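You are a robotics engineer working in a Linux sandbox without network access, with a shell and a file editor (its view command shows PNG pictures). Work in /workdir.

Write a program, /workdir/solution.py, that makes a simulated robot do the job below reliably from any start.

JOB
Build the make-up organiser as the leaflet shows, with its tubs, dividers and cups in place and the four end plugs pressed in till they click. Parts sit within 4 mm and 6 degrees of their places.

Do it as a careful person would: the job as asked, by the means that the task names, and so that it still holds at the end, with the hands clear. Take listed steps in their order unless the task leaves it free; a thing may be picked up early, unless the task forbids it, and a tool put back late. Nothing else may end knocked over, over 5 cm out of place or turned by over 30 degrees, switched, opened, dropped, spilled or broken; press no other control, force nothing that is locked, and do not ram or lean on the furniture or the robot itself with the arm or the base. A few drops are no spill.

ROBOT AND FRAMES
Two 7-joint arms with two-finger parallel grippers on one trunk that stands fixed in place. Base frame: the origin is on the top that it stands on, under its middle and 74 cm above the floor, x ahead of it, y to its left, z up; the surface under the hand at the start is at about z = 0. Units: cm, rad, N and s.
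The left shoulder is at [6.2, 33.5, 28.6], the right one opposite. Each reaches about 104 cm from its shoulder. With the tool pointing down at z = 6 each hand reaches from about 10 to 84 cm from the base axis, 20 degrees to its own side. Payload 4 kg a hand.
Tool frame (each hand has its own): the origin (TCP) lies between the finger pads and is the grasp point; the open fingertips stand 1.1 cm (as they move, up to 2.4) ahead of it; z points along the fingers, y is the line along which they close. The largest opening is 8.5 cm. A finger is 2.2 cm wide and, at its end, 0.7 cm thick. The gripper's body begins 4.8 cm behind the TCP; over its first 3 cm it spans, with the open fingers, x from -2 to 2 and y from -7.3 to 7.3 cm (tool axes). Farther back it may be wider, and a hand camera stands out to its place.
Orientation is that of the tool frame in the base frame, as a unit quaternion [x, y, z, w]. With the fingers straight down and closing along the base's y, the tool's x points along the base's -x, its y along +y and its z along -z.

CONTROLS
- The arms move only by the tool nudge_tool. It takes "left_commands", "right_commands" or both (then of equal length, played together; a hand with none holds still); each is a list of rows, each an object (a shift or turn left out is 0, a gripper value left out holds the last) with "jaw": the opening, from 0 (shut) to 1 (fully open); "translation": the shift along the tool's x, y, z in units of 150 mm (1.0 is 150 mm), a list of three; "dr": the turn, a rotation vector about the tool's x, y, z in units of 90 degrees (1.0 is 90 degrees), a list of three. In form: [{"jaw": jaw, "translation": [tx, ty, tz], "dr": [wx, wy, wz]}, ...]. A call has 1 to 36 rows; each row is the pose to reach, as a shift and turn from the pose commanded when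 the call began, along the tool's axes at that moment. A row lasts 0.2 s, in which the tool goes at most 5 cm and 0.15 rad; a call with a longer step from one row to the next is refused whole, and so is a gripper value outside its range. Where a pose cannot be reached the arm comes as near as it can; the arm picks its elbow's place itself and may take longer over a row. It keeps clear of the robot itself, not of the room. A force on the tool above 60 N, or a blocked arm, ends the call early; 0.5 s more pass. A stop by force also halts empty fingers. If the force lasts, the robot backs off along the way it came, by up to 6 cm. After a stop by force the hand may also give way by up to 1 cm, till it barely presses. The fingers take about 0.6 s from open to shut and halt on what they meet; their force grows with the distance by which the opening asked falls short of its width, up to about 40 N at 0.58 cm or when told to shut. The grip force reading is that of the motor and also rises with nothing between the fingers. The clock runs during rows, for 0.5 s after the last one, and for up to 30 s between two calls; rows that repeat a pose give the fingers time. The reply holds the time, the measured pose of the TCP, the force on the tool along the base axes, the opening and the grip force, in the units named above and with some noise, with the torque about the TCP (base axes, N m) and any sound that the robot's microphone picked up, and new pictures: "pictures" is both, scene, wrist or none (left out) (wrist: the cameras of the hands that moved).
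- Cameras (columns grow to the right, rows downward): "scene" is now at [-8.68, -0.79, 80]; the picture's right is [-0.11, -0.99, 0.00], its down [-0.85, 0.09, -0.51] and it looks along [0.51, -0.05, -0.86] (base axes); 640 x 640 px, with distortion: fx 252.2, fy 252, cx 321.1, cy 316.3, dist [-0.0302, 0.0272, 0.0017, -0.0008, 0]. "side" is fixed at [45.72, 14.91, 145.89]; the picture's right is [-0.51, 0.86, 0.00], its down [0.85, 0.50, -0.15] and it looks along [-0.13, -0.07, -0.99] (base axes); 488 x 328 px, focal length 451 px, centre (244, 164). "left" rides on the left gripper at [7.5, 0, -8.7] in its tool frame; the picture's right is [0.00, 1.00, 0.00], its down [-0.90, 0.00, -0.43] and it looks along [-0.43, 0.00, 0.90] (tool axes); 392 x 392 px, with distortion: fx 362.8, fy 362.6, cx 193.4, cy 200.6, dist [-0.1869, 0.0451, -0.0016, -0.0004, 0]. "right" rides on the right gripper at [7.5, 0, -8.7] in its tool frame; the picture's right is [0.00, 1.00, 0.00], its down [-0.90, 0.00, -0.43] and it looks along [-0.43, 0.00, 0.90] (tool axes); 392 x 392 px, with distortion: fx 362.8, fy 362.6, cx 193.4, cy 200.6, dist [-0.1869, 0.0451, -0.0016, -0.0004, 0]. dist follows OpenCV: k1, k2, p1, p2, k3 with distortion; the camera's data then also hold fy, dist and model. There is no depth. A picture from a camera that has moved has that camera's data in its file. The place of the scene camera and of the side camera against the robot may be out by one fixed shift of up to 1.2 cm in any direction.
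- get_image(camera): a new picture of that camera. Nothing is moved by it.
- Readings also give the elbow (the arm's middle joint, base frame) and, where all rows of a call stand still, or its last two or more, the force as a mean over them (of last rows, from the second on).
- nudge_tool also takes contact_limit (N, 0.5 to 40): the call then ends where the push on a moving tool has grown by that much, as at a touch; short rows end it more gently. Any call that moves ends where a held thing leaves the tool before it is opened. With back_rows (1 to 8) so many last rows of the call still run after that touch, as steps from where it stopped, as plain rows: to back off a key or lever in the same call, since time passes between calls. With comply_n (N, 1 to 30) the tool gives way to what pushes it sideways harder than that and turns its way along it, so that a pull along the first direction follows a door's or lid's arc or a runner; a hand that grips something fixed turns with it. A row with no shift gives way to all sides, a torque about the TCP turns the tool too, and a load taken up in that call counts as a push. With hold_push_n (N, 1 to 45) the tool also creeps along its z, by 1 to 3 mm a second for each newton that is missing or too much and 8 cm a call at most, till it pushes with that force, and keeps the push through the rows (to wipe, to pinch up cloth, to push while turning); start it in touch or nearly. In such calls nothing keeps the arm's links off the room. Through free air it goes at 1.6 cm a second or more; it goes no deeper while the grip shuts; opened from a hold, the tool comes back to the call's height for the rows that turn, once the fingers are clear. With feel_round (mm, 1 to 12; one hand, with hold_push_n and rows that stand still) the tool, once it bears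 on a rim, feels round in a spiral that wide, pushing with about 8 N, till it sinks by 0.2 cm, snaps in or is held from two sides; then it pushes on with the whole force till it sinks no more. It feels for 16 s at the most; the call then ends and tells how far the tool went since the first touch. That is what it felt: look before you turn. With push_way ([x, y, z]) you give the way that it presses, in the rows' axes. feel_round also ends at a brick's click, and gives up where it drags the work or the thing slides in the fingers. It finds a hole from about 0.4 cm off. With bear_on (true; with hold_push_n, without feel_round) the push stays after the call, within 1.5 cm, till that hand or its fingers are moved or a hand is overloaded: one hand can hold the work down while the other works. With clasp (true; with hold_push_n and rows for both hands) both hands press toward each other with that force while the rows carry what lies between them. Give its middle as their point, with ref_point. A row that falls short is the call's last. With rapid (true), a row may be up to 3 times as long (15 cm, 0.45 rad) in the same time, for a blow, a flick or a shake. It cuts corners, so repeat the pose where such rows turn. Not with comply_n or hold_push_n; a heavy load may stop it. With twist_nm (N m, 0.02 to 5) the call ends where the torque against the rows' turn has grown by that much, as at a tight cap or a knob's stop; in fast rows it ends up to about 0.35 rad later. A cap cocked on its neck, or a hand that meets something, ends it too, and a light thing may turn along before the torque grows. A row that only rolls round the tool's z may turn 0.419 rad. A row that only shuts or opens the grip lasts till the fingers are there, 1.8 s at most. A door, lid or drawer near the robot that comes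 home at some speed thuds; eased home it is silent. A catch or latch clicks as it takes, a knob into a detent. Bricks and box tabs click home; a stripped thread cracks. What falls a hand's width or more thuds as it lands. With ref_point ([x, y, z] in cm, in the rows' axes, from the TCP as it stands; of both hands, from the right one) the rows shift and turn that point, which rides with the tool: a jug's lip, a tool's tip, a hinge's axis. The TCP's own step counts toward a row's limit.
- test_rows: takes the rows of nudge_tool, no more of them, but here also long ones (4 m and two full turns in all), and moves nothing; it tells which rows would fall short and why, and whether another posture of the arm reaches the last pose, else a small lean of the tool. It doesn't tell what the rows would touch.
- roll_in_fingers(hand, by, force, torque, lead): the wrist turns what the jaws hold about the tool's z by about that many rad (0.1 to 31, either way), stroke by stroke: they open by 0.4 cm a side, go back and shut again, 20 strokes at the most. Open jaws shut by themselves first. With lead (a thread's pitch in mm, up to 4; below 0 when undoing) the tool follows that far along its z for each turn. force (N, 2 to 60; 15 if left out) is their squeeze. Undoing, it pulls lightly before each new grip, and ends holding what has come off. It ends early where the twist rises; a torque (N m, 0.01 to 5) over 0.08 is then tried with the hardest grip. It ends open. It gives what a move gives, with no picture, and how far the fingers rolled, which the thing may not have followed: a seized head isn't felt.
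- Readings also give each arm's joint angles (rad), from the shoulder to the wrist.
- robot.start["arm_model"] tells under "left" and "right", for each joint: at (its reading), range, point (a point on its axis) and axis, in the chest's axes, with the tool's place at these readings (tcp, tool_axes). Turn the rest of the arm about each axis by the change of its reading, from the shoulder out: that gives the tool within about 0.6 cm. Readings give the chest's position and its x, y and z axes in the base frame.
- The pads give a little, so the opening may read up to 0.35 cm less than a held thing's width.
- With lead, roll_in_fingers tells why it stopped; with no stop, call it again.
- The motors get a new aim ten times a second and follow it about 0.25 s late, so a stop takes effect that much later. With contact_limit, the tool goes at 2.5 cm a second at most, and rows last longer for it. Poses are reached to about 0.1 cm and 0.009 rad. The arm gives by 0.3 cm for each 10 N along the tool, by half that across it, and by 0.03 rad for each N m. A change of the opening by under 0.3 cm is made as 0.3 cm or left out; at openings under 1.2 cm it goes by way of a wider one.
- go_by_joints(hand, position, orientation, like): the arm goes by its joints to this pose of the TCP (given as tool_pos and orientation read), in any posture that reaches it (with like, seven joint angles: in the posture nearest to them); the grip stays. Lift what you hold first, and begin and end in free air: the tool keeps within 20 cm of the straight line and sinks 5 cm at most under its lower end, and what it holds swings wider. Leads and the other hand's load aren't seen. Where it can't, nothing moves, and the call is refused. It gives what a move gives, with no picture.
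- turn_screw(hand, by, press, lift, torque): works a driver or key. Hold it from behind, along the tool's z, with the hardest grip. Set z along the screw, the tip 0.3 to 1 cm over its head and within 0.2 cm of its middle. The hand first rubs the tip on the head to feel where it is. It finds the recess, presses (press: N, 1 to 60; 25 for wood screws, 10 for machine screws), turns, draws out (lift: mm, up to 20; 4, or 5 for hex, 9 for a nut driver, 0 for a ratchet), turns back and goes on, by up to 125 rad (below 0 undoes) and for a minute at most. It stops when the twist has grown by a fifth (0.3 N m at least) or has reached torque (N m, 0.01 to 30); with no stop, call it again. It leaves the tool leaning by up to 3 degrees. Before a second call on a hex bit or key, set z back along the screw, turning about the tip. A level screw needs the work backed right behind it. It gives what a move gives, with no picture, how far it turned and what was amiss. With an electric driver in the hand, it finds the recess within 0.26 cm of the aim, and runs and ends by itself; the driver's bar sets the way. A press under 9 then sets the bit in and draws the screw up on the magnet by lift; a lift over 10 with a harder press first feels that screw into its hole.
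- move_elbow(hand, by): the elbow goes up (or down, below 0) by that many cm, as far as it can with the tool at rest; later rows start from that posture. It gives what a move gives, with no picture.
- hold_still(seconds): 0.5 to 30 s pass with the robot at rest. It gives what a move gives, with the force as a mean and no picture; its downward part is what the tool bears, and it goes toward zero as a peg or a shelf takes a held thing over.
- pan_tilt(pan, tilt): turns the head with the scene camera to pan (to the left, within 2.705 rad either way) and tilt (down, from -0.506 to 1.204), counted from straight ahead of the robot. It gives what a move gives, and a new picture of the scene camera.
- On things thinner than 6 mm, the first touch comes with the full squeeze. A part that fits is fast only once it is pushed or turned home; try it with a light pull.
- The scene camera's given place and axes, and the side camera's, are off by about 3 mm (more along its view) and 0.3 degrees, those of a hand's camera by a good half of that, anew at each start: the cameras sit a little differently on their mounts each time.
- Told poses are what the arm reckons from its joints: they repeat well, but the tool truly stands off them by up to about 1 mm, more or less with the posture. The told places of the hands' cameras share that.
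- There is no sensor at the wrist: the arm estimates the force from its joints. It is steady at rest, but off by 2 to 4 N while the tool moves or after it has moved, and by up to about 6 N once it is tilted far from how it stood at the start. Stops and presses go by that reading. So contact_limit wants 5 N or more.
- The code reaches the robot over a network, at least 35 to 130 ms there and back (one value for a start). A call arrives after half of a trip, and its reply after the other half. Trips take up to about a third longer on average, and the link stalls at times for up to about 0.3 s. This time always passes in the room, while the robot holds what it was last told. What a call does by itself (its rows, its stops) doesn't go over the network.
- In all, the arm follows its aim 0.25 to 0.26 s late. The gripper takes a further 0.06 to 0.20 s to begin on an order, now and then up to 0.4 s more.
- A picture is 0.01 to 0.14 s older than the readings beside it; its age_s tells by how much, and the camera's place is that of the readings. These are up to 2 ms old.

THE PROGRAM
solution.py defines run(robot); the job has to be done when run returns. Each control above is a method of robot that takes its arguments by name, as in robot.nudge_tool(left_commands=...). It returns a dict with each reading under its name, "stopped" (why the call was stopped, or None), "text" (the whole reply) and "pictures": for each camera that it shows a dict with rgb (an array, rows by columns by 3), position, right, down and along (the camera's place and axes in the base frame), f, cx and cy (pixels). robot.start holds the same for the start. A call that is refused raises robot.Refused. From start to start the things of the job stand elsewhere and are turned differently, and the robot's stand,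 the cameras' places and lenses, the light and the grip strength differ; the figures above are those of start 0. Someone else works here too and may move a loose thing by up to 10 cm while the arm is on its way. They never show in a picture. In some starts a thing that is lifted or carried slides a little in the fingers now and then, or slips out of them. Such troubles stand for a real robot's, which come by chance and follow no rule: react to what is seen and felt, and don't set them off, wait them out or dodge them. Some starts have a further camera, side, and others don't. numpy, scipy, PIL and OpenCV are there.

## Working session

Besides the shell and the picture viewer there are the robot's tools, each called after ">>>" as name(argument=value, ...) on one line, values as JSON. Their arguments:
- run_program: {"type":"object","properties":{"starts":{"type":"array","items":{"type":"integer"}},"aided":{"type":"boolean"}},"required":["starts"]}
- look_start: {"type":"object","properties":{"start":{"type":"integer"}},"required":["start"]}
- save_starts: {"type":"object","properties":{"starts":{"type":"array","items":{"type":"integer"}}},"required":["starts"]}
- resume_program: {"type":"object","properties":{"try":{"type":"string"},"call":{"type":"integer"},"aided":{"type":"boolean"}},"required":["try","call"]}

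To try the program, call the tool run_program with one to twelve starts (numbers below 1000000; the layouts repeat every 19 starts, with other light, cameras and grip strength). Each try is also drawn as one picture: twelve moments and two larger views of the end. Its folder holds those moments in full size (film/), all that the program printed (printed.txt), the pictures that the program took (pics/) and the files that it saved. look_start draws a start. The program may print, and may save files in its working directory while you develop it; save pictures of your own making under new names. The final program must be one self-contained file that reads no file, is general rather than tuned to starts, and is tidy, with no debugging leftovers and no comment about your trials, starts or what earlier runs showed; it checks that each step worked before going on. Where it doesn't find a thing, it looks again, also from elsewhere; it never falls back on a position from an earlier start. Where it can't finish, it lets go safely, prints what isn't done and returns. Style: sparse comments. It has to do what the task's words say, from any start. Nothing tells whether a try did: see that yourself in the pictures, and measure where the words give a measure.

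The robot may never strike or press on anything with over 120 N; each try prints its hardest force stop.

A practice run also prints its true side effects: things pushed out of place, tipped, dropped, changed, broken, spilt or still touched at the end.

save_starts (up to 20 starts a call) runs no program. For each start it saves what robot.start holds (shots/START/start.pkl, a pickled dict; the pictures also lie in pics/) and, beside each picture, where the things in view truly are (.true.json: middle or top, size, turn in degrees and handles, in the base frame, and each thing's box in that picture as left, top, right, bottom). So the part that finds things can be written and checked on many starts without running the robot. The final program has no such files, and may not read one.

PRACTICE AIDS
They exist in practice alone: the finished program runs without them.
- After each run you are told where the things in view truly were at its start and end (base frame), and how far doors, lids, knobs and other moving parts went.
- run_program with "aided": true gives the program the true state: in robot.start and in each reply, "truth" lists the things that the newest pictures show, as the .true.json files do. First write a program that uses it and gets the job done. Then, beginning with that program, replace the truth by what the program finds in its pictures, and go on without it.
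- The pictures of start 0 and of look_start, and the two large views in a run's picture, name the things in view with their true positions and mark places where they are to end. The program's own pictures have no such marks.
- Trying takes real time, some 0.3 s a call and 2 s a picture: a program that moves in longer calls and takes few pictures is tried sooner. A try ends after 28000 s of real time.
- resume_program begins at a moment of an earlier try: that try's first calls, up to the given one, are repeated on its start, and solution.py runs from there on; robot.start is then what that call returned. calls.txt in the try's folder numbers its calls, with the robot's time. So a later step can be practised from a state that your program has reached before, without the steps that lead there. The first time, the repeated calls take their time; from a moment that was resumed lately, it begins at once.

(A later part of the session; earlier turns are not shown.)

```bash
cd /workdir && cat src/e_task.py
```

```text
# ---------------------------------------------------------------- the leaflet, and how parts are held

def pair(x, z):
    return [(x, 0, z), (-x, 0, z)]


def corners_at(z):
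    return [(x, y, z) for x, y in SOCKETS]


# kind, what it goes on, its places there, how deep it enters
STEPS = [("tub", "base", pair(4.09, 0.8), 0.5),
         ("post", "base", corners_at(0.8), 1.8),
         ("grooved shelf", "base", [(0, 0, 7.9)], 1.4),
         ("divider", "grooved shelf", pair(3.4, 1.8), 1.6),
         ("post", "grooved shelf", corners_at(1.8), 1.6),
         ("ringed shelf", "grooved shelf", [(0, 0, 8.9)], 1.4),
         ("plug", "ringed shelf", corners_at(2.2), 1.2),
         ("cup", "ringed shelf", pair(4.2, 1.8), 0.8)]

ALL_ROUND, ALONG_X, ALONG_Y = range(0, 360, 15), (0, 180), (90, 270)
RIM = (0.3, 1.45, [((0, s * 6.35, 3.4), ALONG_X) for s in SIGNS] + [((s * 10.85, 0, 3.4), ALONG_Y) for s in SIGNS])
# width between the fingers, how far they reach below the top, and the points on the top with the tool's headings
HOLDS = {"post": (1.6, 2.8, [((0, 0, 8.5), ALL_ROUND)]),
         "plug": (2.5, 1.9, [((0, 0, 2.5), ALL_ROUND)]),
         "cup": (5.0, 2.6, [((0, 0, 6), ALL_ROUND)]),
         "tub": (0.25, 2.2, [((0, s * 4.37, 4), ALONG_X) for s in SIGNS]
                 + [((s * 3.47, 0, 4), ALONG_Y) for s in SIGNS]),
         "divider": (0.36, 2.0, [((0, y, 4.2), ALONG_Y) for y in (0, 2, -2, 3.5, -3.5)]),
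         "grooved shelf": RIM, "ringed shelf": RIM}
X_AXIS, Y_AXIS, Z_AXIS = np.eye(3)
ANY_AXIS = [apply(pose(turn=about * angle * DEG), Y_AXIS) for about in (X_AXIS, Z_AXIS) for angle in range(15, 180, 15)]
# rough holds for a part that is hemmed in or tipped over: width, how far inside the pads' corner the site lies,
# greatest skew, and the sites with the lines along which the fingers close
PINCHES = {"post": (1.6, 0.5, 45, [((0, 0, z), Y_AXIS) for z in (1, 2.6, 4.25, 5.9, 7.5)]),
           "plug": (2.9, 0.55, 0, [((0, 0, z), Y_AXIS) for z in (0.6, 1.5, 1.9)]
                    + [((0, 0, 1.5), axis) for axis in ANY_AXIS]),
           "cup": (5.0, 1.0, 15, [((0, 0, z), Y_AXIS) for z in (1.5, 3, 4.5)]),
           "divider": (4.2, 0.13, 30, [((0, y, 2.1), Z_AXIS) for y in (0, 2.5, -2.5, 5, -5)]),
           "tub": (0.25, 1.0, 30, [site for s, a in product(SIGNS, (0, 1, -1))
                                   for site in (((1.2 * a, s * 4.37, 3), Y_AXIS), ((s * 3.47, 2 * a, 3), X_AXIS))]),
           "tipped tub": (3.95, 1.0, 15, [((x, y, 2), Z_AXIS) for x, y in product((0, 3, -3), (0, 2, -2, 3.9, -3.9))
                                          if abs(x) == 3 or abs(y) > 3])}
TILTS = np.array((0, 15, -15, 25, -25, 35, -35)) * DEG
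STEEP_TILTS = np.array((45, -45, 60, -60, 75, -75, 90, -90)) * DEG
FINGER_HALF, PLAY, DIVIDER_HEIGHT = 1.1, 1.3, 4.2
PLUG_HEAD, PLUG_PROUD = 1.2, 0.85  # how tall a plug's head is, and how high it stands at most till it is pressed
BACK_OFF = pose((0, 0, -13))


def grasps(kind):
    """Groups of tool poses in the part's frame, each with a handicap; the steep ones are for parts that lie."""
    width, depth, sites = HOLDS[kind]

    def group(tilt, depth):
        sin, cos = abs(np.sin(tilt)), np.cos(tilt)
        if abs(tilt) > 40 * DEG:
            across, down = min(width / 2 - 0.2, 1.3) - FINGER_HALF * cos, depth - FINGER_HALF * sin
        elif kind == "plug":  # so short a head needs the pads' lowest corner right by it
            across, down = FINGER_HALF * cos - 0.5, depth - FINGER_HALF * sin
        else:
            across, down = (depth / 2 - 0.9 * sin) * sin / cos, depth - 0.9 * sin
        tool = pointing((np.sign(tilt) * across, 0, -down), 0, tilt) @ pose((0, 0, -fingertip(width)))
        return np.array([pose(top) @ spin(heading * DEG) @ tool for top, headings in sites for heading in headings])

    lever = np.array([np.hypot(*top[:2]) for top, headings in sites for _ in headings])
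    off_centre = 0.15 * lever + 6 * (lever > 8)
    for tilt in np.r_[TILTS, STEEP_TILTS] if kind in ROUND else TILTS:
        by_corner = 40 * DEG < abs(tilt) < 50 * DEG
        handicap = off_centre + 0.5 * (tilt < 0) + by_corner * (3 if kind == "plug" else 0.5)
        yield handicap, group(tilt, depth)
        if kind == "plug":
            yield handicap + 5, group(tilt, PLUG_HEAD)
        if kind in ROUND:
            yield 1 + by_corner, flip(kind) @ group(tilt, 2.3 if kind == "plug" else depth)


def pinch_kind(part):
    return "tipped tub" if part.kind == "tub" and part.pose[2, 2] < 0.8 else part.kind


def pinches(part, skew):
    """Tool poses that pinch a part from above as it lies, the fingers closing askew by that angle."""
    width, inside, _, sites = PINCHES[pinch_kind(part)]
    tips = []
    for (site, axis), sign in product(sites, SIGNS):
        at, (x, y, slope) = apply(part.pose, site), part.pose[:3, :3] @ axis * sign
        if abs(slope) < 0.5 and at[2] > part.middle[2] - 1:
            roll = 0 if part.kind in ROUND else np.arcsin(slope)
            frame = pose(at, (0, 0, np.arctan2(-x, y) + skew)) @ pose(turn=roll * X_AXIS)
            tips += [frame @ pointing((0, 0, 0), 0, tilt) for tilt in np.r_[TILTS, STEEP_TILTS[:4]]]
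    ends = [pose((s * (FINGER_HALF - inside), 0, inside - fingertip(width))) for s in (0, 1, -1)]
    return np.array([tip @ end for tip, end in product(tips, ends)])


def nearest_rest(part):
    """The turn with which a part lies flat much as it lies now."""
    if part.kind in ROUND:
        return tuple(turn_of(part.pose))
    up = part.pose[2, :3]
    return tuple(Rotation.align_vectors([Z_AXIS], [up * (abs(up) == abs(up).max())])[0].as_rotvec())


def edgewise(end):
    """The tool pose that takes a lying divider edge to edge, near one end."""
    tips = pointing((0, 4.3 * end, -0.16), -end * np.pi / 2)
    return pose(SHAPES["divider"].middle) @ lean(-np.pi / 2) @ tips @ pose((0, 0, -fingertip(DIVIDER_HEIGHT)))


def facewise(end):
    """The tool pose that takes it over by its faces."""
    return pointing((0, -1.2 * end, 2.2), end * np.pi / 2) @ pose((0, 0, -fingertip(HOLDS["divider"][0])))


def corner_first(seat, hold):
    """Poses by which a tub dips the corner next to the hold into its frame, is drawn into it and is set down."""
    out = np.copysign((1, 1, 0), hold[:3, 3])
    corner = out * (3.6, 4.5, 0)
    tipped = pose(turn=(-5 * DEG * out[1], 6 * DEG * out[0], 0))
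    stages = [(-0.3, 1.0, tipped), (-0.3, 0.03, tipped), (0.24, 0.03, tipped), (0.1, 0.03, pose()), (0.1, -0.4, pose())]
    return [seat.pose @ pose(corner + along * out + (0, 0, up)) @ turn @ pose(-corner) for along, up, turn in stages]


def turns(kind):
    """The turns after which a part looks the same."""
    spins = [spin(angle * DEG) for angle in (ALL_ROUND if kind in ROUND else ALONG_X)]
    return np.array(spins + [T @ flip(kind) for T in spins if kind == "post"])


def way_in(part, rough=False):
    """The shifts by which the fingers come to a hold: from above, or along the wall of a part that is tipped.

    At the thin edges of a lying divider they feel on for the floor."""
    if rough:
        return [pose((0, 0, -0.45 * (part.kind == "divider")))]
    tipped = part.kind not in ROUND and part.pose[2, 2] < 0.97
    return [pose(3.2 * part.pose[:3, 2])] * int(tipped) + [pose()]


def strain(tools, arm, terrain, points, roll=0.35):
    """Per tool pose, how awkward it is for the joints and how tight for the hand; inf where it won't do."""
    fine = (abs(tools[:, 2, 1]) < roll) & (tools[:, 2, 2] < 0.05)
    cost = np.where(fine, 1.5 * np.arccos(-0.9999 * tools[:, 2, 2]) ** 2, np.inf)
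    if fine.any():
        room = np.minimum(joint_room(tools[fine], arm.side), joint_room(pose((0, 0, 8)) @ tools[fine], arm.side))
        cost[fine] += np.where(room > 0, 2 * ramp(room, 0.4, 0) ** 2, np.inf)
    fine = np.isfinite(cost)
    if fine.any():
        lift = terrain.lift(tools[fine], points)
        blocked = (lift[0] > 0) | (lift[-1] > TALL / 2)
        cost[fine] += np.where(blocked, np.inf, np.array([3, 1, 0.3]) @ ramp(lift[1:], 0, 2))
    return cost


class Seat:
    """A place for a part, on a support or (with none) anywhere on the table."""

    def __init__(self, kind, place, support=None, depth=0):
        self.kind, self.place, self.support, self.depth = kind, place, support, depth

    @property
    def pose(self):
        return self.support.pose @ self.place if self.support else self.place

    def holds(self, part):
        """Whether a measured part sits here; a plug may still have to be pressed in."""
        shift = apply(inverse(self.pose), part.middle) - part.shape.middle
        upright = abs(part.pose[2, 2]) if part.kind == "post" else part.pose[2, 2]
        proud = PLUG_PROUD if part.kind == "plug" else 0.2
        in_place = np.hypot(*shift[:2]) < 0.35 and -0.3 < shift[2] < proud
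        return part.score > LIKELY and in_place and upright > np.cos(5 * DEG)


# ---------------------------------------------------------------- the work

# where the cameras look from: x, y (on the arm's side), the tool's heading (toward that side) and tilt
SURVEY = [(x, y, -90, -25) for x, y in ((30, 41), (48, 42), (46, 23), (42, 5), (28, 5), (30, 23))]
WIDER_SURVEY = [(34, 48, 180, 0), (38, 28, 180, 0), (36, 8, 180, 0), (46, 4, 180, -10), (38, 14, -90, 0),
                (50, 30, -135, -25), (48, 44, 135, -10), (36, 42, 110, 0)]
MOST_TROUBLES, MOST_IN_A_ROW = 20, 6


class Builder:
    def __init__(self, robot):
        self.robot = robot
        self.arms = [Arm(robot, "left", 1), Arm(robot, "right", -1)]
        self.scene = Scene()
        self.troubles = self.in_a_row = 0
        self.dice = np.random.default_rng(0)

    def other(self, arm):
        return self.arms[arm is self.arms[0]]

    def terrain(self, arm, but=None):
        return self.scene.terrain(self.other(arm), but)

    def reach(self, arm, target, gap=None, look=False):
        path = route(arm.aim, target, arm.side, self.terrain(arm), arm.points(max(arm.gap, gap or 0)), bool(arm.load))
        if path is None and gap is not None and gap < arm.gap - 1:
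            arm.jaws(gap)
            path = route(arm.aim, target, arm.side, self.terrain(arm), arm.points(), False)
        if path is None:
            raise Trouble(f"the {arm.name} arm finds no free way")
        return arm.go(path, gap, look)

    def park(self, arm):
        if distance(arm.aim, arm.home) > 1:
            self.reach(arm, arm.home)
        if abs(arm.swivel) > 0.3:
            arm.unwind(arm.home)

    def free_up(self, arm):
        """Gets the other arm out of the way, and this one's elbow back up if it has wandered."""
        self.park(self.other(arm))
        if abs(arm.swivel) > 0.7 and not arm.load:
            self.park(arm)

    def travel(self, arm, target, gap=None, look=False):
        self.park(self.other(arm))
        return self.reach(arm, target, gap, look)

    def wake(self, arms):
        """Brings arms home from any posture."""
        for arm in arms:
            arm.move(raised(arm.aim, 37 - arm.aim[2, 3]))
        for arm in arms:
            arm.unwind(pointing((42, 33 * arm.side, 37), np.pi))
            arm.move(arm.home)

    # ------------------------------------------------------------ looking

    def glance(self, arm, target):
        """A list with the view from that pose, or none if it is out of reach."""
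        self.free_up(arm)
        path = route(arm.aim, target, arm.side, self.terrain(arm), arm.points(OPEN), False)
        return [arm.go(path, OPEN, True)] if path and joint_room([target], arm.side)[0] > 0 else []

    def sweep(self, stations):
        return [view for arm in self.arms for x, y, heading, tilt in stations
                for view in self.glance(arm, pointing((x, y * arm.side, 35), arm.side * heading * DEG, tilt * DEG))]

    def viewpoint(self, arm, tool, part, terrain=None):
        """A pose turned much like the tool from which the camera sees the whole part."""
        size = np.ptp(part.shape.corners, axis=0).max()
        tilt = np.clip(-np.arcsin(tool[2, 0]), -35 * DEG, 35 * DEG)
        tool = pointing((0, 0, 0), heading_of(tool), tilt)
        aside = np.clip(-tilt, (10 + 0.5 * size) * DEG, 26 * DEG)
        ray = tool[:3, :3] @ (-np.sin(aside), 0, np.cos(aside))
        start = pose(part.middle - apply(tool, MOUNT[:3, 3])) @ tool
        tools = np.array([pose(-reach * ray) @ start for reach in np.arange(14 + 0.7 * size, 45, 1.5)])
        clear = (terrain or self.terrain(arm)).lift(tools, arm.points(OPEN))[-1] < 0
        good = clear & (joint_room(tools, arm.side) > 0) & (tools[:, 2, 3] > 12.5)
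        return tools[good.argmax()] if good.any() else None

    def look_at(self, arm, tool, part):
        self.free_up(arm)
        target = self.viewpoint(arm, tool, part)
        return self.travel(arm, raised(tool, 12) if target is None else target, OPEN, True)

    def look_round(self, part, count):
        """Near views of a part from different sides, those first that the organiser doesn't block."""
        arm = self.arms[int(part.middle[1] < 0)]
        terrain, views = self.terrain(arm), []
        tools = [self.viewpoint(arm, pointing((0, 0, 0), heading * DEG, tilt * DEG), part, terrain)
                 for heading in range(0, 360, 30) for tilt in (0, 20)]
        tools = [T for T in tools if T is not None]

        def merit(T):
            eye = apply(T, MOUNT[:3, 3])
            blocked = any(other.hides(part.middle, eye) for other in self.scene.built if other is not part)
            apart = min([np.linalg.norm(eye - view.eye) for view in views] + [12])
            return apart - 0.2 * distance(T, part.pose) - 20 * blocked

        while tools and len(views) < count:
            views += self.glance(arm, tools.pop(np.argmax([merit(T) for T in tools])))
        return views

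    def search(self, views):
        """Finds the missing parts, with more and more pictures while any is missing."""
        scene = self.scene

        def scan(views, platform=None):
            doubtful = scene.discover(views, platform) if views else []
            visited, most = [], 2 + sum(map(scene.missing, STOCK))
            for part in doubtful:
                unseen = all(np.linalg.norm(part.middle - at) > 2 for at in visited)
                if unseen and scene.is_new(part) and len(visited) < most:
                    visited.append(part.middle)
                    close = self.look_round(part, 3)
                    if close:
                        scene.discover(close, platform, part)
            return not any(map(scene.missing, STOCK))

        if scan(views):
            return
        if scene.built:
            near = self.look_round(scene.top, 4)
            self.adopt_seated(near)
            shelves = [part for part in scene.loose if part.kind in FLOORS]
            if scan(near, scene.top) or scan(near) or any(scan(views, shelf) for shelf in shelves):
                return
        scan(self.sweep(WIDER_SURVEY))

    def adopt_seated(self, views):
< truncated lines 307-467 >
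...self):
        """The empty seats of the first step that isn't done."""
        for kind, on, places, depth in STEPS:
            support = next(part for part in self.scene.built if part.kind == on)
            done = [part for part in self.scene.built if part.kind == kind]
            seats = [Seat(kind, pose(place), support, depth) for place in places]
            seats = [seat for seat in seats if not any(map(seat.holds, done))]
            if seats:
                return seats
        return []

    # ------------------------------------------------------------ handling

    def grab(self, arm, part, grasp, opening, least, most, shifts):
        """Comes by way of the shifts and shuts the fingers on a part, which has to leave a gap from least to most."""
        views = [self.look_at(arm, part.pose @ grasp, part)]
        score = self.locate(part, views, 0.9)
        entry = shifts[0] @ part.pose @ grasp
        over = part.corners[:, 2].max() + 1.2 - apply(entry, hand_points(opening))[:, 2].min()
        views.append(self.travel(arm, raised(entry, max(over, 0)), opening, True))
        self.locate(part, views, 0.4, 0.68 * score)
        untouched = all(arm.feel(shift @ part.pose @ grasp, 0.45, 8) for shift in shifts)
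        if not untouched and (arm.at - part.pose @ grasp)[2, 3] > 0.3:
            raise Trouble(f"the fingers met something at the {part.kind}")
        arm.jaws(0)
        if not least < arm.gap < most:
            arm.jaws(opening)
            raise Trouble(f"the fingers missed the {part.kind}")
        self.scene.forget(part)
        centred = pose((inverse(arm.at) @ part.pose @ grasp)[:3, 3] * (1, 0, 1))
        arm.load, arm.grip, arm.origin = part, centred @ inverse(grasp), part.pose

    def lift_off(self, arm):
        """Lifts the held part out of its stand, and draws it away from anything tall that it nearly touches."""
        arm.move(raised(arm.aim, 2.2), step=0.8)
        steps = [pose((x, y, 0)) @ arm.aim for x, y in product((0, 1.4, -1.4), repeat=2)]
        lift = np.maximum(self.terrain(arm).lift(steps, arm.points()), 0)
        best = (np.array([9, 3, 1, 0]) @ lift).argmin()
        if best and lift[1, 0] > 4:
            arm.move(steps[best], step=0.6)

    def pick(self, arm, part, grasp, width):
        shifts = way_in(part, rough=width == DIVIDER_HEIGHT)
        self.grab(arm, part, grasp, width + PLAY, max(width / 2, width - 0.3), width + 0.2, shifts)
        self.lift_off(arm)

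    def align(self, arm, seat, turn):
        """Brings the part just over its seat, by what the camera sees of both; returns the tool's pose when seated."""
        for _ in range(3):
            hover = raised(seat.pose @ turn @ inverse(arm.grip), seat.depth + 1.2)
            far = distance(arm.aim, hover) > 3
            view = self.travel(arm, hover, look=True) if far else arm.move(hover, look=True, step=0.6)
            if not self.check_grip(arm, view) and seat.support:
                raise Trouble(f"the {seat.kind} sits askew in the fingers")
            if seat.support and "shelf" not in seat.kind:
                held = [(arm.load.shape, view.tool @ arm.grip)]
                self.scene.measure_stack([view], seat.support, 0.25 if seat.kind == "tub" else 0.6, cover=held)
            target = seat.pose @ turn @ inverse(arm.grip)
            if np.hypot(*(target - hover)[:2, 3]) < 0.35:
                break
        return target

    def lower(self, arm, target, depth):
        entry = raised(target, min(depth + 0.4, arm.aim[2, 3] - target[2, 3]))
        path = between(arm.aim, entry, 0.25) + between(entry, raised(target, -0.5), 0.2)
        arm.follow(path, contact_limit=10 if depth else 5)

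    def tuck(self, arm, seat, turn):
        hold = turn @ inverse(arm.grip)
        tools = [arm.aim] + [T @ hold for T in corner_first(seat, hold)]
        arm.follow([T for A, B in zip(tools, tools[1:]) for T in between(A, B, 0.22, 0.04)], contact_limit=10)

    def insert(self, arm, seat, turn):
        """Lowers the held part till it sits; where it stays on an edge, looks anew and then feels round."""
        for attempt in range(4):
            target, gap = self.align(arm, seat, turn), arm.gap
            if seat.kind == "tub":
                self.tuck(arm, seat, turn)
            else:
                self.lower(arm, target, seat.depth)
            for feel in ({}, {"feel_round": 3})[:1 + (attempt > 0 and seat.kind != "tub")]:
                arm.push(14 if feel else 10, **feel)
                short, twisted = arm.at[2, 3] - target[2, 3], seat.kind == "tub" and arm.gap > gap + 0.05
                if short < max(0.25, seat.depth - 0.55) and not twisted:
                    return
            if 0.25 < short - seat.depth < 1:  # higher than any edge: it has slid down in the fingers
                arm.grip = inverse(arm.at) @ raised(arm.at @ arm.grip, seat.depth - short)
            arm.rise(1.4)
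        raise Trouble(f"the {seat.kind} doesn't go into its place")

    def let_go(self, arm):
        part, arm.load = arm.load, None
        arm.jaws(arm.gap + PLAY)
        over = part.corners[:, 2].max() + 0.8 - apply(arm.aim, arm.points())[:, 2].min()
        arm.rise(np.clip(over, 1, 6) + 0.5)

    def lay_down(self, arm, seat, turn):
        in_rack = seat.kind == "divider" and holder(seat.kind, seat.pose)
        self.lower(arm, self.align(arm, seat, turn), 1.6 if in_rack else 0)
        arm.load.pose = settled(seat.kind, seat.pose)
        self.scene.loose.append(arm.load)
        self.let_go(arm)

    def inspect(self, arm, seat, part):
        """Checks that a part is seen to sit in its seat, in doubt from several sides."""
        views = [self.look_at(arm, arm.aim, part)]
        for more in (0, 3):
            views += self.look_round(part, more)
            self.scene.measure_stack(views, part if part.kind in FLOORS else seat.support, 0.6)
            seen = self.measure_seated(seat, views)
            if seat.holds(seen):
                return
        self.scene.built.remove(part)
        raise Trouble(f"the {part.kind} doesn't sit in its place")

    def press(self, plug):
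        """Presses a plug with the shut fingers, ever harder, till it clicks; one that is flush has clicked before."""
        top = apply(plug.pose, (0, 0, 2.5))
        tools = np.array([pointing(top, heading * DEG, tilt) @ pose((-FINGER_HALF * np.sign(tilt), 0, 0))
                          for tilt in TILTS for heading in ALL_ROUND]) @ pose((0, 0, -fingertip(0)))
        costs = np.array([strain(pose((0, 0, 0.5)) @ tools, arm, self.terrain(arm, plug), hand_points(0))
                          + [15 * abs(T[2, 0]) + 0.1 * angle_between(arm.aim, T) for T in tools]
                          + 2 * (distance(arm.aim, plug.pose) > 20) for arm in self.arms])
        costs += self.in_a_row * self.dice.random(costs.shape)
        which, best = np.unravel_index(costs.argmin(), costs.shape)
        arm, tool = self.arms[which], tools[best]
        self.travel(arm, raised(tool, 2.2), 0)
        arm.clicked = plug.clicked
        arm.feel(raised(tool, -0.5), 0.25, 6)
        flush = abs(arm.at[2, 3] - tool[2, 3]) < 0.2
        for force in (22, 34, 45):
            arm.push(force)
            if not arm.clicked:  # under load the arm gives sideways, which cocks the plug
                arm.follow(between(arm.aim, pose((tool - arm.at)[:3, 3] * (1, 1, 0)) @ arm.aim, 0.15))
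            if arm.clicked:
                break
        else:
            arm.follow(between(arm.aim, raised(arm.aim, -0.25), 0.05))
        plug.pressed = arm.clicked or flush
        arm.rise(3.5)
        if not plug.pressed:
            self.scene.built.remove(plug)
            raise Trouble("the plug doesn't click")

    def seat_part(self, arm, seat, turn):
        part, arm.clicked = arm.load, False
        self.insert(arm, seat, turn)
        part.pose, part.clicked = seat.pose, arm.clicked
        self.scene.built.append(part)
        self.let_go(arm)
        self.inspect(arm, seat, part)

    def fit_part(self, arm, part, grasp, seat, turn):
        hides_seat = part.kind == "tub" or part.kind in FLOORS or not -0.6 < (seat.pose @ turn @ grasp)[2, 0] < 0.1
        if hides_seat and distance(part.pose, seat.pose) > 10:
            self.check_stack(self.look_at(arm, seat.pose @ turn @ grasp, seat.support), seat.support, 0.8)
        self.pick(arm, part, grasp, HOLDS[part.kind][0])
        self.seat_part(arm, seat, turn)

    def hand_over(self, giver):
        """Passes a divider from a hold by its edges to the other hand's hold by its faces; returns that arm."""
        taker, width = self.other(giver), HOLDS["divider"][0]
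        place, end = self.best_meeting(giver)
        deeper = apply(inverse(edgewise(end)) - giver.grip, giver.load.shape.middle)[2]
        self.travel(giver, place @ edgewise(end) @ pose((0, 0, deeper)))
        self.reach(taker, place @ facewise(end) @ BACK_OFF, width + 2)
        taker.move(place @ facewise(end) @ pose((0, 0, -3)), step=1.5)
        taker.feel(place @ facewise(end), 0.45, 8)
        taker.jaws(0)
        if abs(taker.gap - width) < 0.2:
            taker.load, taker.grip, taker.origin, giver.load = giver.load, inverse(facewise(end)), giver.origin, None
        idle = giver if taker.load else taker
        idle.jaws(idle.gap + 2)
        idle.move(idle.aim @ BACK_OFF, step=1.5)
        self.park(idle)
        if not taker.load:
            raise Trouble("the divider wasn't passed over")
        return taker

    def pull_out(self, pinch, useful):
        """Takes up a hemmed-in or tipped part by a rough hold; returns the arm, a roomy spot and the turn there."""
        arm, part, grasp, opening, turned = pinch
        spots = self.spare_seats(part.kind, nearest_rest(part))
        if not spots:
            raise Trouble(f"there is no room to lay the {part.kind} down")
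        self.grab(arm, part, grasp, opening, PINCHES[pinch_kind(part)][0] / 2, opening, way_in(part, True))
        arm.grip = inverse(turned)
        self.lift_off(arm)
        return arm, *self.easiest_seat(arm, spots, useful)

    def rearrange(self, parts, seats):
        """Lays a part that can't go straight to its seat so that it can, or else where there is more room."""
        def useful(spot):
            laid = [Part(kind, settled(kind, spot.pose))]
            return self.jobs(laid, seats) or kind == "divider" and self.best_edgewise(laid)

        kind, self.in_a_row = parts[0].kind, self.in_a_row + 0.5
        if self.in_a_row > MOST_IN_A_ROW:
            raise Trouble(f"no {kind} can be brought to its place")
        rests = (UPRIGHT, ON_SIDE, TOPPLING, ON_HEAD) if kind in ROUND else (UPRIGHT,) * (kind != "divider")
        jobs = [job for rest in rests for job in self.jobs(parts, self.spare_seats(kind, rest))[:8]]
        if jobs:
            arm, part, grasp, spot, turn = next((job for job in jobs if useful(job[3])), jobs[0])
            self.pick(arm, part, grasp, HOLDS[kind][0])
        elif pinch := self.best_pinch(parts):
            arm, spot, turn = self.pull_out(pinch, useful)
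        elif other := self.in_the_way(parts):
            return self.rearrange([other], [])
        else:
            raise Trouble(f"no {kind} can be taken up")
        part = arm.load
        self.lay_down(arm, spot, turn)
        views = self.look_round(part, 3)
        if views:
            self.scene.forget(part)
            self.scene.discover(views, close_to=part)

    def advance(self, seats):
        """Fills one of the seats, or brings a part nearer to that."""
        kind = seats[0].kind
        parts = [part for part in self.scene.loose if part.kind == kind]
        if not parts:
            raise Trouble(f"no {kind} is to be found")
        jobs = self.jobs(parts, seats)
        lying = not jobs and kind == "divider" and self.best_edgewise(parts)
        if jobs:
            self.fit_part(*jobs[0])
        elif lying:
            self.pick(*lying, DIVIDER_HEIGHT)
            arm = self.hand_over(lying[0])
            self.seat_part(arm, *self.easiest_seat(arm, seats))
        else:
            return self.rearrange(parts, seats)
        self.in_a_row = 0

    def put_away(self, arm):
        """Sets down what the hand holds: where it came from, in an empty rack or on a free spot."""
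        self.check_grip(arm, arm.move(arm.aim, look=True))
        kind, scene = arm.load.kind, self.scene
        seats = [Seat(kind, arm.origin)]
        if kind == "divider":
            seats += [Seat(kind, T) for T in scene.racks if all(distance(T, part.pose) > 1 for part in scene.loose)]
        if kind in ROUND:
            seats = self.spare_seats(kind, UPRIGHT) + self.spare_seats(kind, ON_SIDE) or seats
        self.lay_down(arm, *self.easiest_seat(arm, seats))

    def recover(self):
        """Empties the hands and takes them home."""
        for arm in sorted(self.arms, key=lambda arm: -distance(arm.aim, arm.home)):
            try:
                if arm.load:
                    self.put_away(arm)
                self.park(arm)
            except Trouble:
                self.wake([arm])
                if arm.load:
                    raise

    def set_down(self):
        """As a last resort, lowers what is still held till it touches something and lets go of it there."""
        for arm in [arm for arm in self.arms if arm.load]:
            arm.feel(raised(arm.aim, -arm.aim[2, 3]), 0.5, 6)
            arm.load = None
            arm.jaws(arm.gap + PLAY)
            arm.rise(15)

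    def attempt(self, *steps):
        """Runs the steps; tells whether that went without trouble."""
        try:
            for step in steps:
                step()
            return True
        except (Trouble, self.robot.Refused, ValueError, cv2.error) as trouble:
            print(f"Trouble: {trouble}.")
            self.troubles, self.in_a_row = self.troubles + 1, self.in_a_row + 1
            return False

    def work(self):
        """Goes through the leaflet's remaining steps."""
        while True:
            for plug in [part for part in self.scene.built if part.kind == "plug" and not part.pressed]:
                self.press(plug)
            seats = self.open_seats()
            if not seats:
                return
            self.advance(seats)

    def build(self):
        self.attempt(lambda: self.wake(self.arms))
        while self.troubles < MOST_TROUBLES and self.in_a_row < MOST_IN_A_ROW:
            if self.attempt(self.recover, self.survey, self.work):
                break
        if not any(self.attempt(self.recover) for _ in range(3)):
            self.attempt(self.set_down)


def run(robot):
    builder = Builder(robot)
    builder.build()
    done = [part.kind for part in builder.scene.built if part.kind != "plug" or part.pressed]
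    todo = [f"{count - done.count(kind)} x {kind}" for kind, count in STOCK.items() if done.count(kind) < count]
    print("Not done: " + ", ".join(todo) if todo else "The organiser is built.")
```

```bash
cd /workdir && sed -n 305,470p src/e_task.py
```

```text
    def adopt_seated(self, views):
        """Counts as built a missing part that is seen in its seat."""
        for seat in self.open_seats():
            part = self.measure_seated(seat, views)
            if self.scene.missing(seat.kind) and part.score > SURE and seat.holds(part):
                self.scene.built.append(Part(seat.kind, seat.pose))

    def survey(self):
        scene, views = self.scene, self.sweep(SURVEY)
        if not scene.built:
            for arm in self.arms:
                arm.camera.calibrate([view for view in views if view.camera is arm.camera])
            scene.learn_room(views)
        else:
            if all(seat.kind != "tub" for seat in self.open_seats()):  # from afar, a tub on an edge looks seated
                self.adopt_seated(views)
            scene.find_stack(views)
        scene.recheck(views)
        self.search(views)
        if not scene.built:
            raise Trouble("the base is not to be seen")
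        scene.find_bare(views)
        scene.set_bounds()

    def locate(self, part, views, shift, enough=0.37):
        """Measures a loose part anew and checks that the latest view still has it; returns the score."""
        seen = self.scene.examine(part.kind, part.pose, views, shift, but=part)
        cover = self.scene.cover(part)
        if part.kind in FLOORS:  # seen from close by, black shines grey
            gone = fit(part.shape, seen.pose, views[-1:], (0.1, 0.1, 0.1, 0.01, 0.01, 0.01), cover=cover)[1] < 0.37
        else:
            in_sight = views[-1].shows(apply(seen.pose, part.shape.points), cover).mean() > 0.3
            gone = in_sight and painted(part.shape, seen.pose, views[-1:], cover) < 0.37
        if gone or seen.score < enough:
            self.scene.forget(part)
            raise Trouble(f"the {part.kind} isn't where it was")
        part.pose = seen.pose
        return seen.score

    def check_grip(self, arm, view):
        """Measures how the part sits in the fingers, where it may have slid down; tells whether it is held well."""
        frame = view.tool @ pose((0, 0, fingertip(arm.gap) - 0.8))
        fits = []
        for slid in np.arange(0, HOLDS[arm.load.kind][1], 0.35):
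            spread = (0.15, 0.15, 0.15 if slid else 0.06, 0.015, 0.015, 0.015)
            T, score = fit(arm.load.shape, raised(view.tool @ arm.grip, -slid), [view], spread, (0, 1), frame)
            fits.append((score - 0.04 * (slid > 0) - 0.02 * slid, T))
        score, T = max(fits, key=lambda found: found[0])
        if score > 0.36:
            arm.grip = inverse(view.tool) @ T
        return score > (0.36 if arm.load.kind == "plug" else 0.22)

    def check_stack(self, view, support, shift):
        if self.scene.measure_stack([view], support, shift) < 0.35:
            raise Trouble("the organiser isn't where it was")

    def measure_seated(self, seat, views):
        shape, views = SHAPES[seat.kind], facing(views, SHAPES[seat.kind], seat.pose)
        cover = [(part.shape, part.pose) for part in self.scene.built if not seat.holds(part)]
        T, score = fit(shape, seat.pose, views, (0.2, 0.2, 0.9, 0.02, 0.02, 0.02), (0, 1, 2), cover=cover)
        score *= min(1, painted(shape, T, views, cover) / 0.5)
        return Part(seat.kind, right_way_round(seat.kind, T, views, cover), score)

    # ------------------------------------------------------------ planning

    def best_put(self, arm, grasp, seat, terrain, points):
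        """The cost of seating a part that is so held, and the part's turn there."""
        place = raised(seat.pose, PLUG_PROUD) if seat.kind == "plug" and seat.support else seat.pose
        costs = strain(place @ turns(seat.kind) @ grasp, arm, terrain, points, 0.35 if seat.kind in ROUND else 0.5)
        return costs.min(), turns(seat.kind)[costs.argmin()]

    def easiest_seat(self, arm, seats, useful=bool):
        """The seat, by preference a useful and upright one, and the turn with which the held part is best put down."""
        terrain, points = self.terrain(arm), hand_points(arm.gap + PLAY)
        puts = [(*self.best_put(arm, inverse(arm.grip), seat, terrain, points), seat) for seat in seats]
        puts.sort(key=lambda put: put[0] + 3 * (put[2].pose[2, 2] < 0.9))
        _, turn, seat = next((put for put in puts if put[0] < np.inf and useful(put[2])), puts[0])
        return seat, turn

    def best_picks(self, arm, parts, points):
        """For each way of holding such a part, the cost of the easiest pick, the part and the grasp."""
        picks, dividers = {}, [part for part in self.scene.loose if part.kind == "divider"]
        for part in parts:
            terrain = self.terrain(arm, part)
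            crossing = 4 * ramp(-arm.side * part.middle[1], 0, 25)
            # posts that stand in the way of a divider go first
            later = 0.15 * min([distance(part.pose, divider.pose) for divider in dividers] + [12])
            for n, (handicap, group) in enumerate(grasps(part.kind)):
                roll = 0.35 if part.kind in ROUND else 0.85
                costs = [strain(shift @ part.pose @ group, arm, terrain, points, roll) for shift in way_in(part)]
                costs = np.max(costs, 0) + (handicap + crossing + later)
                for i, cost in enumerate(costs + self.in_a_row * self.dice.random(len(costs))):
                    way = n, 0 if part.kind in ROUND else i
                    if cost < picks.get(way, [np.inf])[0]:
                        picks[way] = cost, part, group[i]
        return picks.values()

    def jobs(self, parts, seats):
        """The ways to bring one of the parts to one of the seats, easiest first: arm, part, grasp, seat, turn."""
        width = HOLDS[parts[0].kind][0]
        options, points = [], np.vstack([hand_points(width + PLAY), pad_ends(width)])
        for arm in self.arms:
            terrain = self.terrain(arm, parts[0] if len(parts) == 1 else None)
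            for (cost, part, grasp), seat in product(self.best_picks(arm, parts, points), seats):
                put, turn = self.best_put(arm, grasp, seat, terrain, points)
                options.append((cost + put + 0.3 * (distance(arm.aim, arm.home) < 1), arm, part, grasp, seat, turn))
        return [job for cost, *job in sorted(options, key=lambda option: option[0]) if cost < np.inf]

    def best_pinch(self, parts):
        """The easiest rough hold on one of the parts: arm, part, grasp, opening and the grasp once it has turned."""
        options = []
        for arm, part in product(self.arms, [part for part in parts if part.kind in PINCHES and len(pinches(part, 0))]):
            terrain, (width, _, most, _) = self.terrain(arm, part), PINCHES[pinch_kind(part)]
            for skew, play in product(np.arange(-most, most + 1, 15) * DEG, (PLAY, PLAY / 2)):
                tools, opening = pinches(part, skew), width / np.cos(skew) + 2 * FINGER_HALF * abs(np.tan(skew)) + play
                costs = strain(tools, arm, terrain, hand_points(opening), 0.5) + 3 * abs(skew) - 2 * play
                costs += 0.2 * np.linalg.norm(tools[:, :2, 3] - part.middle[:2], axis=1)
                costs += self.in_a_row * self.dice.random(len(tools))
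                grasp, turned = inverse(part.pose) @ [tools[costs.argmin()], pinches(part, 0)[costs.argmin()]]
                options.append((costs.min(), arm, part, grasp, opening, turned))
        cost, *pinch = min(options, key=lambda option: option[0], default=[np.inf])
        return pinch if cost < np.inf else None

    def in_the_way(self, parts):
        """A small loose part without which one of these could be taken up."""
        loose = self.scene.loose
        for other in [other for other in loose if other.kind in ROUND and other not in parts]:
            if any(np.linalg.norm(other.middle - part.middle) < 14 for part in parts):
                loose.remove(other)
                freed = self.best_pinch(parts)
                loose.append(other)
                if freed:
                    return other
        return None

    def best_edgewise(self, parts):
        """The easiest hold on a lying divider by its edges: arm, part and grasp."""
        points, picks = hand_points(DIVIDER_HEIGHT + PLAY), list(product(self.arms, parts, map(edgewise, SIGNS)))
        costs = [strain(np.array([part.pose @ grasp]), arm, self.terrain(arm, part), points, 0.6)[0]
                 + 4 * ramp(-arm.side * part.middle[1], 0, 25) + self.in_a_row * self.dice.random()
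                 for arm, part, grasp in picks]
        return picks[np.argmin(costs)] if min(costs) < np.inf else None

    def best_meeting(self, giver):
        """Where both hands reach a divider that leans toward the taker, and the end that the giver holds there."""
        choices = [(pose((x, y, z), (0, 0, (swing - 90 * giver.side) * DEG)) @ lean(np.pi / 4), end)
                   for x, y, z, swing, end in product((26, 34, 42), (-14, 0, 14), (8, 14, 20, 26), (-30, 0, 30), SIGNS)]
        cost = np.array([0.1 * T[2, 3] for T, _ in choices])
        for arm, hold in ((giver, edgewise), (self.other(giver), facewise)):
            tools = np.array([T @ hold(end) for T, end in choices])
            room = np.minimum(joint_room(tools, arm.side), joint_room(tools @ BACK_OFF, arm.side))
            cost += 5 * ramp(room, 0.5, 0) ** 2 + 100 * (self.terrain(arm).lift(tools, hand_points(OPEN))[-1] > 0)
        return choices[cost.argmin()]

    def spare_seats(self, kind, rest):
        T = resting(kind, rest)
        radius = np.linalg.norm(apply(T, SHAPES[kind].corners)[:, :2], axis=1).max()
        headings = [0] if kind in ROUND and rest == UPRIGHT else range(0, 360, 45)
        return [Seat(kind, spot @ spin(heading * DEG) @ T)
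                for spot in self.scene.free_spots(radius + 0.5) for heading in headings]

    def open_seats(self):
        """The empty seats of the first step that isn't done."""
        for kind, on, places, depth in STEPS:
            support = next(part for part in self.scene.built if part.kind == on)
```

```bash
cd /workdir && cat src/d_scene.py; cat runs/045_start98/printed.txt; cat st.py; cat g5.py
```

```text
# ---------------------------------------------------------------- what stands where

STOCK = {"ringed shelf": 1, "base": 1, "grooved shelf": 1, "tub": 2, "cup": 2, "divider": 2, "post": 8, "plug": 4}
FLOORS = {"base": 0.8, "grooved shelf": 1.8, "ringed shelf": 1.8}
LEAFLET_HALF_WIDTH, LEAFLET_HEIGHT, LEAFLET_SLOPE = 22, 28, 2.4
ON_POSTS, ON_RIM, MAST_RADIUS = 7.8, 1.6, 5


class Part:
    def __init__(self, kind, T, score=1.0):
        self.kind, self.shape, self.pose, self.score = kind, SHAPES[kind], T, score
        self.clicked = self.pressed = False

    @property
    def middle(self):
        return apply(self.pose, self.shape.middle)

    @property
    def corners(self):
        return apply(self.pose, self.shape.corners)

    def hides(self, point, eye):
        back = inverse(self.pose)
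        return self.shape.hides(apply(back, [point]), apply(back, eye), 0)[0]

    def encloses(self, point):
        half = np.ptp(self.shape.corners, axis=0) / 2 + 0.5
        return (abs(apply(inverse(self.pose), point) - self.shape.middle) < half).all()


class Scene:
    def __init__(self):
        self.plan = Plan((-4, -84), (84, 84))
        self.loose, self.built, self.racks, self.rings = [], [], [], []
        self.leaflet = pose((45, 0, 0))
        self.left, self.right, self.far = 62, -58, 64
        self.ground, self.trays, self.bare = (np.zeros(self.plan.x.shape, np.float32) for _ in range(3))

    @property
    def parts(self):
        return self.built + self.loose

    @property
    def top(self):
        """The base or the last shelf that was put on."""
        return [part for part in self.built if part.kind in FLOORS][-1]

    def cover(self, but=None):
        return [(part.shape, part.pose) for part in self.parts if part is not but]

    def missing(self, kind):
        return STOCK[kind] - sum(part.kind == kind for part in self.parts)

    def behind_leaflet(self):
        """Per cell, how far it lies behind the leaflet's foot; below 0 where the leaflet isn't."""
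        local = apply(inverse(self.leaflet), np.dstack([self.plan.x, self.plan.y, 0 * self.plan.x]))
        return np.where(abs(local[..., 1]) < LEAFLET_HALF_WIDTH, local[..., 0], -1)

    def learn_room(self, views):
        wood = self.plan.paint(views, "wood", TRAY_FLOOR)
        self.leaflet = find_leaflet(wood, self.plan)
        corners = [(a * TRAY_HALF[0], b * TRAY_HALF[1], 0) for a, b in product(SIGNS, SIGNS)]
        trays = [find_tray(wood, self.plan, side) for side in SIGNS]
        self.rings = [T @ pose((x, side * y, TRAY_FLOOR)) for T, side in zip(trays, SIGNS) for x, y in TRAY_RINGS]
        self.trays = np.max([self.plan.stamp(apply(T, corners)) for T in trays], 0).astype(np.float32)
        self.ground = np.where(cv2.erode(self.trays, disc(0.6)), TRAY_FLOOR, TRAY_RIM * self.trays)

    def find_bare(self, views):
        """Maps where the table and the trays are seen to be empty."""
        wood = cv2.blur(self.plan.paint(views, "wood", 0, self.cover()), (5, 5)) > 0.6
        plain = cv2.blur(self.plan.paint(views, "plain", TRAY_FLOOR, self.cover()), (3, 3)) > 0.86
        self.bare = np.where(self.trays, plain, wood) & (self.behind_leaflet() < 0)

    def grounded(self, kind, T):
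        """The pose lowered or raised on to the tray or the table under it."""
        on_tray = sample(self.trays, self.plan.cells(apply(T, SHAPES[kind].middle)))
        return raised(T, TRAY_FLOOR * (0.5 if "shelf" in kind else on_tray) - foot(kind, T))

    def examine(self, kind, guess, views, shift=0.9, askew=False, but=None):
        return Part(kind, *settle(kind, guess, facing(views, SHAPES[kind], guess), self.cover(but), shift, askew))

    def askew(self, kind, guess, views, shift, handicap):
        part = self.examine(kind, guess, views, shift, True)
        part.score -= handicap
        return part

    def leaning(self, part, views, handicap):
        """The part as it is seen to lean on something, if that fits better in spite of the handicap."""
        return max(part, self.askew(part.kind, part.pose, views, 0.6, handicap), key=lambda part: part.score)

    def tumbles(self, kind, views, near):
        """Fits of a part that may have come to rest in any way, near to a sighting or else anywhere."""
        reach = 2 + np.linalg.norm(np.ptp(SHAPES[kind].corners, axis=0)) / 2
        anywhere = np.array([(5, self.right, 0), (self.far, self.left, 26)])
        box = (near.middle - reach, near.middle + reach) if near else anywhere
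        for T in tumbled(kind, views, *box, self.cover(), 3):
            for guess in [T] + [T @ flip(kind)] * (kind not in ("post", "divider")):
                yield self.askew(kind, guess, views, 0.9, 0.08)

    def candidates(self, kind, rest, views, platform, near, count):
        """Fits of a part that rests in that way on the platform, or else on the table or a tray."""
        allowed, floors = self.behind_leaflet() < 0, [TRAY_FLOOR / 2]
        if platform:
            allowed = cv2.dilate(self.plan.stamp(platform.corners), disc(2))
            floor = platform.pose[2, 3] + FLOORS[platform.kind]
            floors = [floor + ON_POSTS] if kind in FLOORS else [floor, floor + ON_RIM]
        plan = Plan(near.middle[:2] - 16, near.middle[:2] + 16) if near else self.plan
        allowed = sample(allowed, self.plan.cells(np.dstack([plan.x, plan.y])))
        for floor in floors:
            for guesses in sightings(kind, rest, views, plan, floor, allowed, self.cover(), count):
                fits = [self.examine(kind, T if platform else self.grounded(kind, T), views) for T in guesses]
                part = max(fits, key=lambda part: part.score)
                if platform and part.score > FOUND:
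                    yield self.leaning(part, views, 0.03)
                elif not any(base.encloses(part.middle * (1, 1, 0)) for base in self.built[:1]):
                    yield part

    def is_new(self, part):
        return self.missing(part.kind) and not any(other.encloses(part.middle) for other in self.parts
                                                   if other.shape.paint == part.shape.paint)

    def discover(self, views, platform=None, close_to=None):
        """Adds the missing parts that the views clearly show; returns the doubtful sightings.

        Only views taken close to a sighting settle a doubt, or tell how a plug or a fallen part rests."""
        doubtful = []
        for tipped, paint in product((True,) if close_to else (False, True), ("black", "pink", "gold")):
            kinds = [kind for kind in STOCK if SHAPES[kind].paint == paint and self.missing(kind)]
            count = 2 + sum(map(self.missing, kinds)) * (not close_to)
            found = [part for kind in kinds for rest in RESTS[kind][:None if tipped else 1] if tipped or kind != "plug"
                     for part in self.candidates(kind, rest, views, platform, close_to or platform, count)]
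            if close_to:
                found += [self.examine(close_to.kind, close_to.pose, views)] * (close_to.kind in kinds)
                found = [part for part in found if np.linalg.norm(part.middle - close_to.middle) < 5]
            found = [self.leaning(part, views, 0.08) if tipped and FOUND < part.score < CLEAR and self.is_new(part)
                     and (close_to or part.kind != "plug") else part for part in found]
            if tipped and (close_to or not platform) and all(part.score < CLEAR for part in filter(self.is_new, found)):
                found += [part for kind in kinds if kind != "plug" and kind == (close_to.kind if close_to else kind)
                          for part in self.tumbles(kind, views, close_to)]
            for part in sorted(found, key=lambda part: -part.score):
                enough = LIKELY if close_to else np.inf if tipped else CLEAR
                if part.score > enough and self.is_new(part):
                    part.pose = settled(part.kind, right_way_round(part.kind, part.pose, views, self.cover()))
                    (self.built if part.kind == "base" else self.loose).append(part)
                elif tipped and part.score > FOUND:
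                    doubtful.append(part)
        return sorted(filter(self.is_new, doubtful), key=lambda part: -part.score)

    def recheck(self, views):
        """Forgets the loose parts that are no longer seen where they were."""
        for part in list(self.loose):
            seen = self.examine(part.kind, part.pose, views, 0.4, but=part)
            if seen.score < min(0.45, 0.7 * part.score):
                self.forget(part)
            elif distance(seen.pose, part.pose) > 0.3:
                part.pose = seen.pose

    def measure_stack(self, views, support, shift, guess=None, cover=()):
        """Fits the part that is built on, with its posts, and takes the fit over if it is good; returns its score."""
        guess = support.pose if guess is None else guess
        shape, cover = Shape(), list(cover)
        for part in self.built:
            place = inverse(support.pose) @ part.pose
            if part is support or (part.kind == "post" and place[2, 3] > 0):
                shape.include(part.shape, place[:3, 3])
            else:
                cover.append((part.shape, guess @ place))
        guess = raised(guess, -self.built[0].pose[2, 3])
        T, score = fit(shape, guess, views, (shift, shift, 0.02, 0.001, 0.001, shift / 15), (0, 1, 5), cover=cover)
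        if score > SURE:
            change = pose(T[:3, 3], (0, 0, heading_of(T))) @ inverse(support.pose)
            for part in self.built:
                part.pose = change @ part.pose
        return score

    def find_stack(self, views):
        """Brings the organiser's pose up to date, wherever it is seen."""
        top, allowed = self.top, self.behind_leaflet() < 0
        found = sightings(top.kind, RESTS[top.kind][0], views, self.plan, top.pose[2, 3], allowed, (), 3)
        for guess, in chain([[top.pose]], found):
            guess = guess @ spin(np.pi * (guess[:3, 0] @ top.pose[:3, 0] < 0))
            if self.measure_stack(facing(views, top.shape, guess), top, 0.9, guess) > SURE:
                return

    def forget(self, part):
        """Notes that a loose part has gone from its place; its stand stays behind."""
        self.loose.remove(part)
        for shape, T in holder(part.kind, part.pose):
            corners = apply(T, shape.corners)
            self.ground = np.maximum(self.ground, self.plan.stamp(corners) * corners[:, 2].max())
            self.racks += [T] * (part.kind == "divider")

    def free_spots(self, radius):
        """A few roomy places to each side, on the table or a tray, with nothing within the radius."""
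        plan = self.plan
        level = cv2.morphologyEx(self.ground, cv2.MORPH_GRADIENT, disc(CELL)) == 0
        busy = np.max([plan.stamp(part.corners) for part in self.parts], 0)
        room = CELL * cv2.distanceTransform((self.bare & level & (busy == 0)).astype(np.uint8), cv2.DIST_L2, 5)
        merit = np.minimum(CELL * cv2.distanceTransform(1 - busy, cv2.DIST_L2, 5), 12) + np.minimum(room, radius + 3)
        usable = (room > radius) & (plan.x > 15) & (abs(plan.y) < 55)
        merit = usable * (merit + 30 - 0.3 * np.hypot(plan.x - 34, 0.6 * plan.y))
        for side in SIGNS * 3:
            cell = np.unravel_index((merit * (side * plan.y > 0)).argmax(), merit.shape)
            if merit[cell] > 0:
                yield pose((plan.x[cell], plan.y[cell], self.ground[cell]))
            merit[np.hypot(plan.x - plan.x[cell], plan.y - plan.y[cell]) < 10] = 0

    def terrain(self, other_arm, but=None):
        """What an arm has to keep clear of while the other one is at home."""
        plan = self.plan
        height = np.maximum(self.ground, np.minimum(LEAFLET_SLOPE * self.behind_leaflet(), LEAFLET_HEIGHT))
        solids = self.cover(but) + [stand for part in self.loose for stand in holder(part.kind, part.pose)]
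        solids += [(PLUG_RING, T) for T in self.rings if not (but and distance(T, but.pose) < 0.6)]
        for shape, T in solids:
            for hull in shape.hulls:
                hull = apply(T, hull)
                height = np.maximum(height, plan.stamp(hull) * np.float32(hull[:, 2].max()))
        for side in SIGNS:
            height[np.hypot(plan.x - SHOULDER[0], plan.y - side * SHOULDER[1]) < 5.5] = 36
        height[np.hypot(np.maximum(plan.x, 0), plan.y) < MAST_RADIUS] = 74
        other = np.vstack([apply(other_arm.home, other_arm.points()), SHOULDER * (1, other_arm.side, 1)])
        height[plan.stamp(other) > 0] = TALL
        height[(plan.x < -3.5) | (plan.x > self.far) | (plan.y < self.right) | (plan.y > self.left)] = TALL
        return Terrain(plan, height)

    def set_bounds(self):
        """Walls may stand close by, so the arms keep near the area in which things were seen."""
        corners = np.vstack([part.corners for part in self.parts])
        self.left, self.right = max(68, corners[:, 1].max() + 10), min(-55, corners[:, 1].min() - 10)
        self.far = max(self.leaflet[0, 3] + 17, corners[:, 0].max() + 5)
Trouble: the part slipped out of the fingers.
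Trouble: the part slipped out of the fingers.
Trouble: the part slipped out of the fingers.
Trouble: the part slipped out of the fingers.
Trouble: no plug can be brought to its place.
Not done: 2 x cup, 1 x plug
"""offline access to saved states"""
from dev import *
import io,zlib
from vf import lv,fits,mk
class FakeRobot:
    Refused=KeyError
    start=pickle.load(open('/workdir/shots/0/start.pkl','rb'))
class Unpick(pickle.Unpickler):
    def persistent_load(s,i): return FakeRobot if i=='robot' else FakeRobot.start if i=='reply' else globals()[i[6:]] if i.startswith('class') else SHAPES[i[6:]]
def state(run,n):
    b=Unpick(io.BytesIO(zlib.decompress(open(f'runs/{run}/state{n:03d}.bin','rb').read()))).load()
    for a in b.arms: a.home=Arm(FakeRobot,a.name,a.side).home; a.swivel=0
    b.scene.__dict__.setdefault('racks',[])
    return b
def tl(T): return round(np.sign(-T[2, 0]) * np.arccos(-T[2, 2] * .99999) / DEG)
def vs(run,a,b): return [lv(run,n) for n in range(a,b+1) if os.path.exists(f'runs/{run}/x{n:03d}.pkl')]
def ps(p): return '%s%d%s%s' % (p.kind[:3], 100 * p.score, p.middle.round(1), '' if p.pose[2, 2] > .999 else '/%.0f' % (np.arccos(max(-1, p.pose[2, 2])) / DEG))
def crops(views,shape,T,half=45,z=4):
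    out=[]
    for v in views:
        c=v.project(apply(T,shape.middle)); M=np.array([[z,0,z*(half-c[0])],[0,z,z*(half-c[1])]],float)
        im=cv2.warpAffine(v.rgb,M,(2*half*z,)*2,flags=cv2.INTER_CUBIC).clip(0,255).astype(np.uint8)
        for q in outline(shape,T,v,(),np.eye(4))[0]: cv2.circle(im,tuple(np.round(M@[*q,1]).astype(int)),1,(0,0,255),-1)
        out.append(im)
    return np.hstack(out)
import glob,json,sys
exec(''.join(open(f).read() for f in sorted(glob.glob('src/*.py'))))
np.set_printoptions(precision=2, suppress=True, linewidth=200)
def load(f,gap):
    j=json.load(open(f+'.json')); j['rgb']=cv2.imread(f+'.png')[...,::-1]; h=f.split('_')[-1]
    axes=np.array([j['right'],j['down'],j['along']]).T
    R=Rotation.from_matrix(axes@MOUNT[:3,:3].T)
    pos=np.array(j['position'])-R.apply(MOUNT[:3,3])
    return View({'pictures':{h:j},h+'_finger_gap':gap,h+'_tool_pos':pos},h,Camera())
for n in ('504_right','508_right','519_right','526_right','564_left','577_left'):
    v=load('runs/041_start84/pics/'+n,4.96)
    G=[g for h,grp in grasps('cup') for g in grp[:1]]
    g=max(G,key=lambda g:(v.tool@inverse(g))[2,2])
    grip=inverse(g)
    frame = v.tool @ pose((0, 0, fingertip(4.96) - 0.8))
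    print(n,v.tool[:3,3],(v.tool@grip)[:3,3],(v.tool@grip)[2,2])
    out=[]
    for slid in np.arange(0,2.7,.35):
        spread = (0.15, 0.15, 0.15 if slid else 0.06, 0.015, 0.015, 0.015)
        T, score = fit(SHAPES['cup'], raised(v.tool @ grip, -slid), [v], spread, (0, 1), frame)
        out.append('%.2f:%.2f(%.2f)'%(slid,score,((v.tool@grip)-T)[2,3]))
    print('   ',' '.join(out))
```

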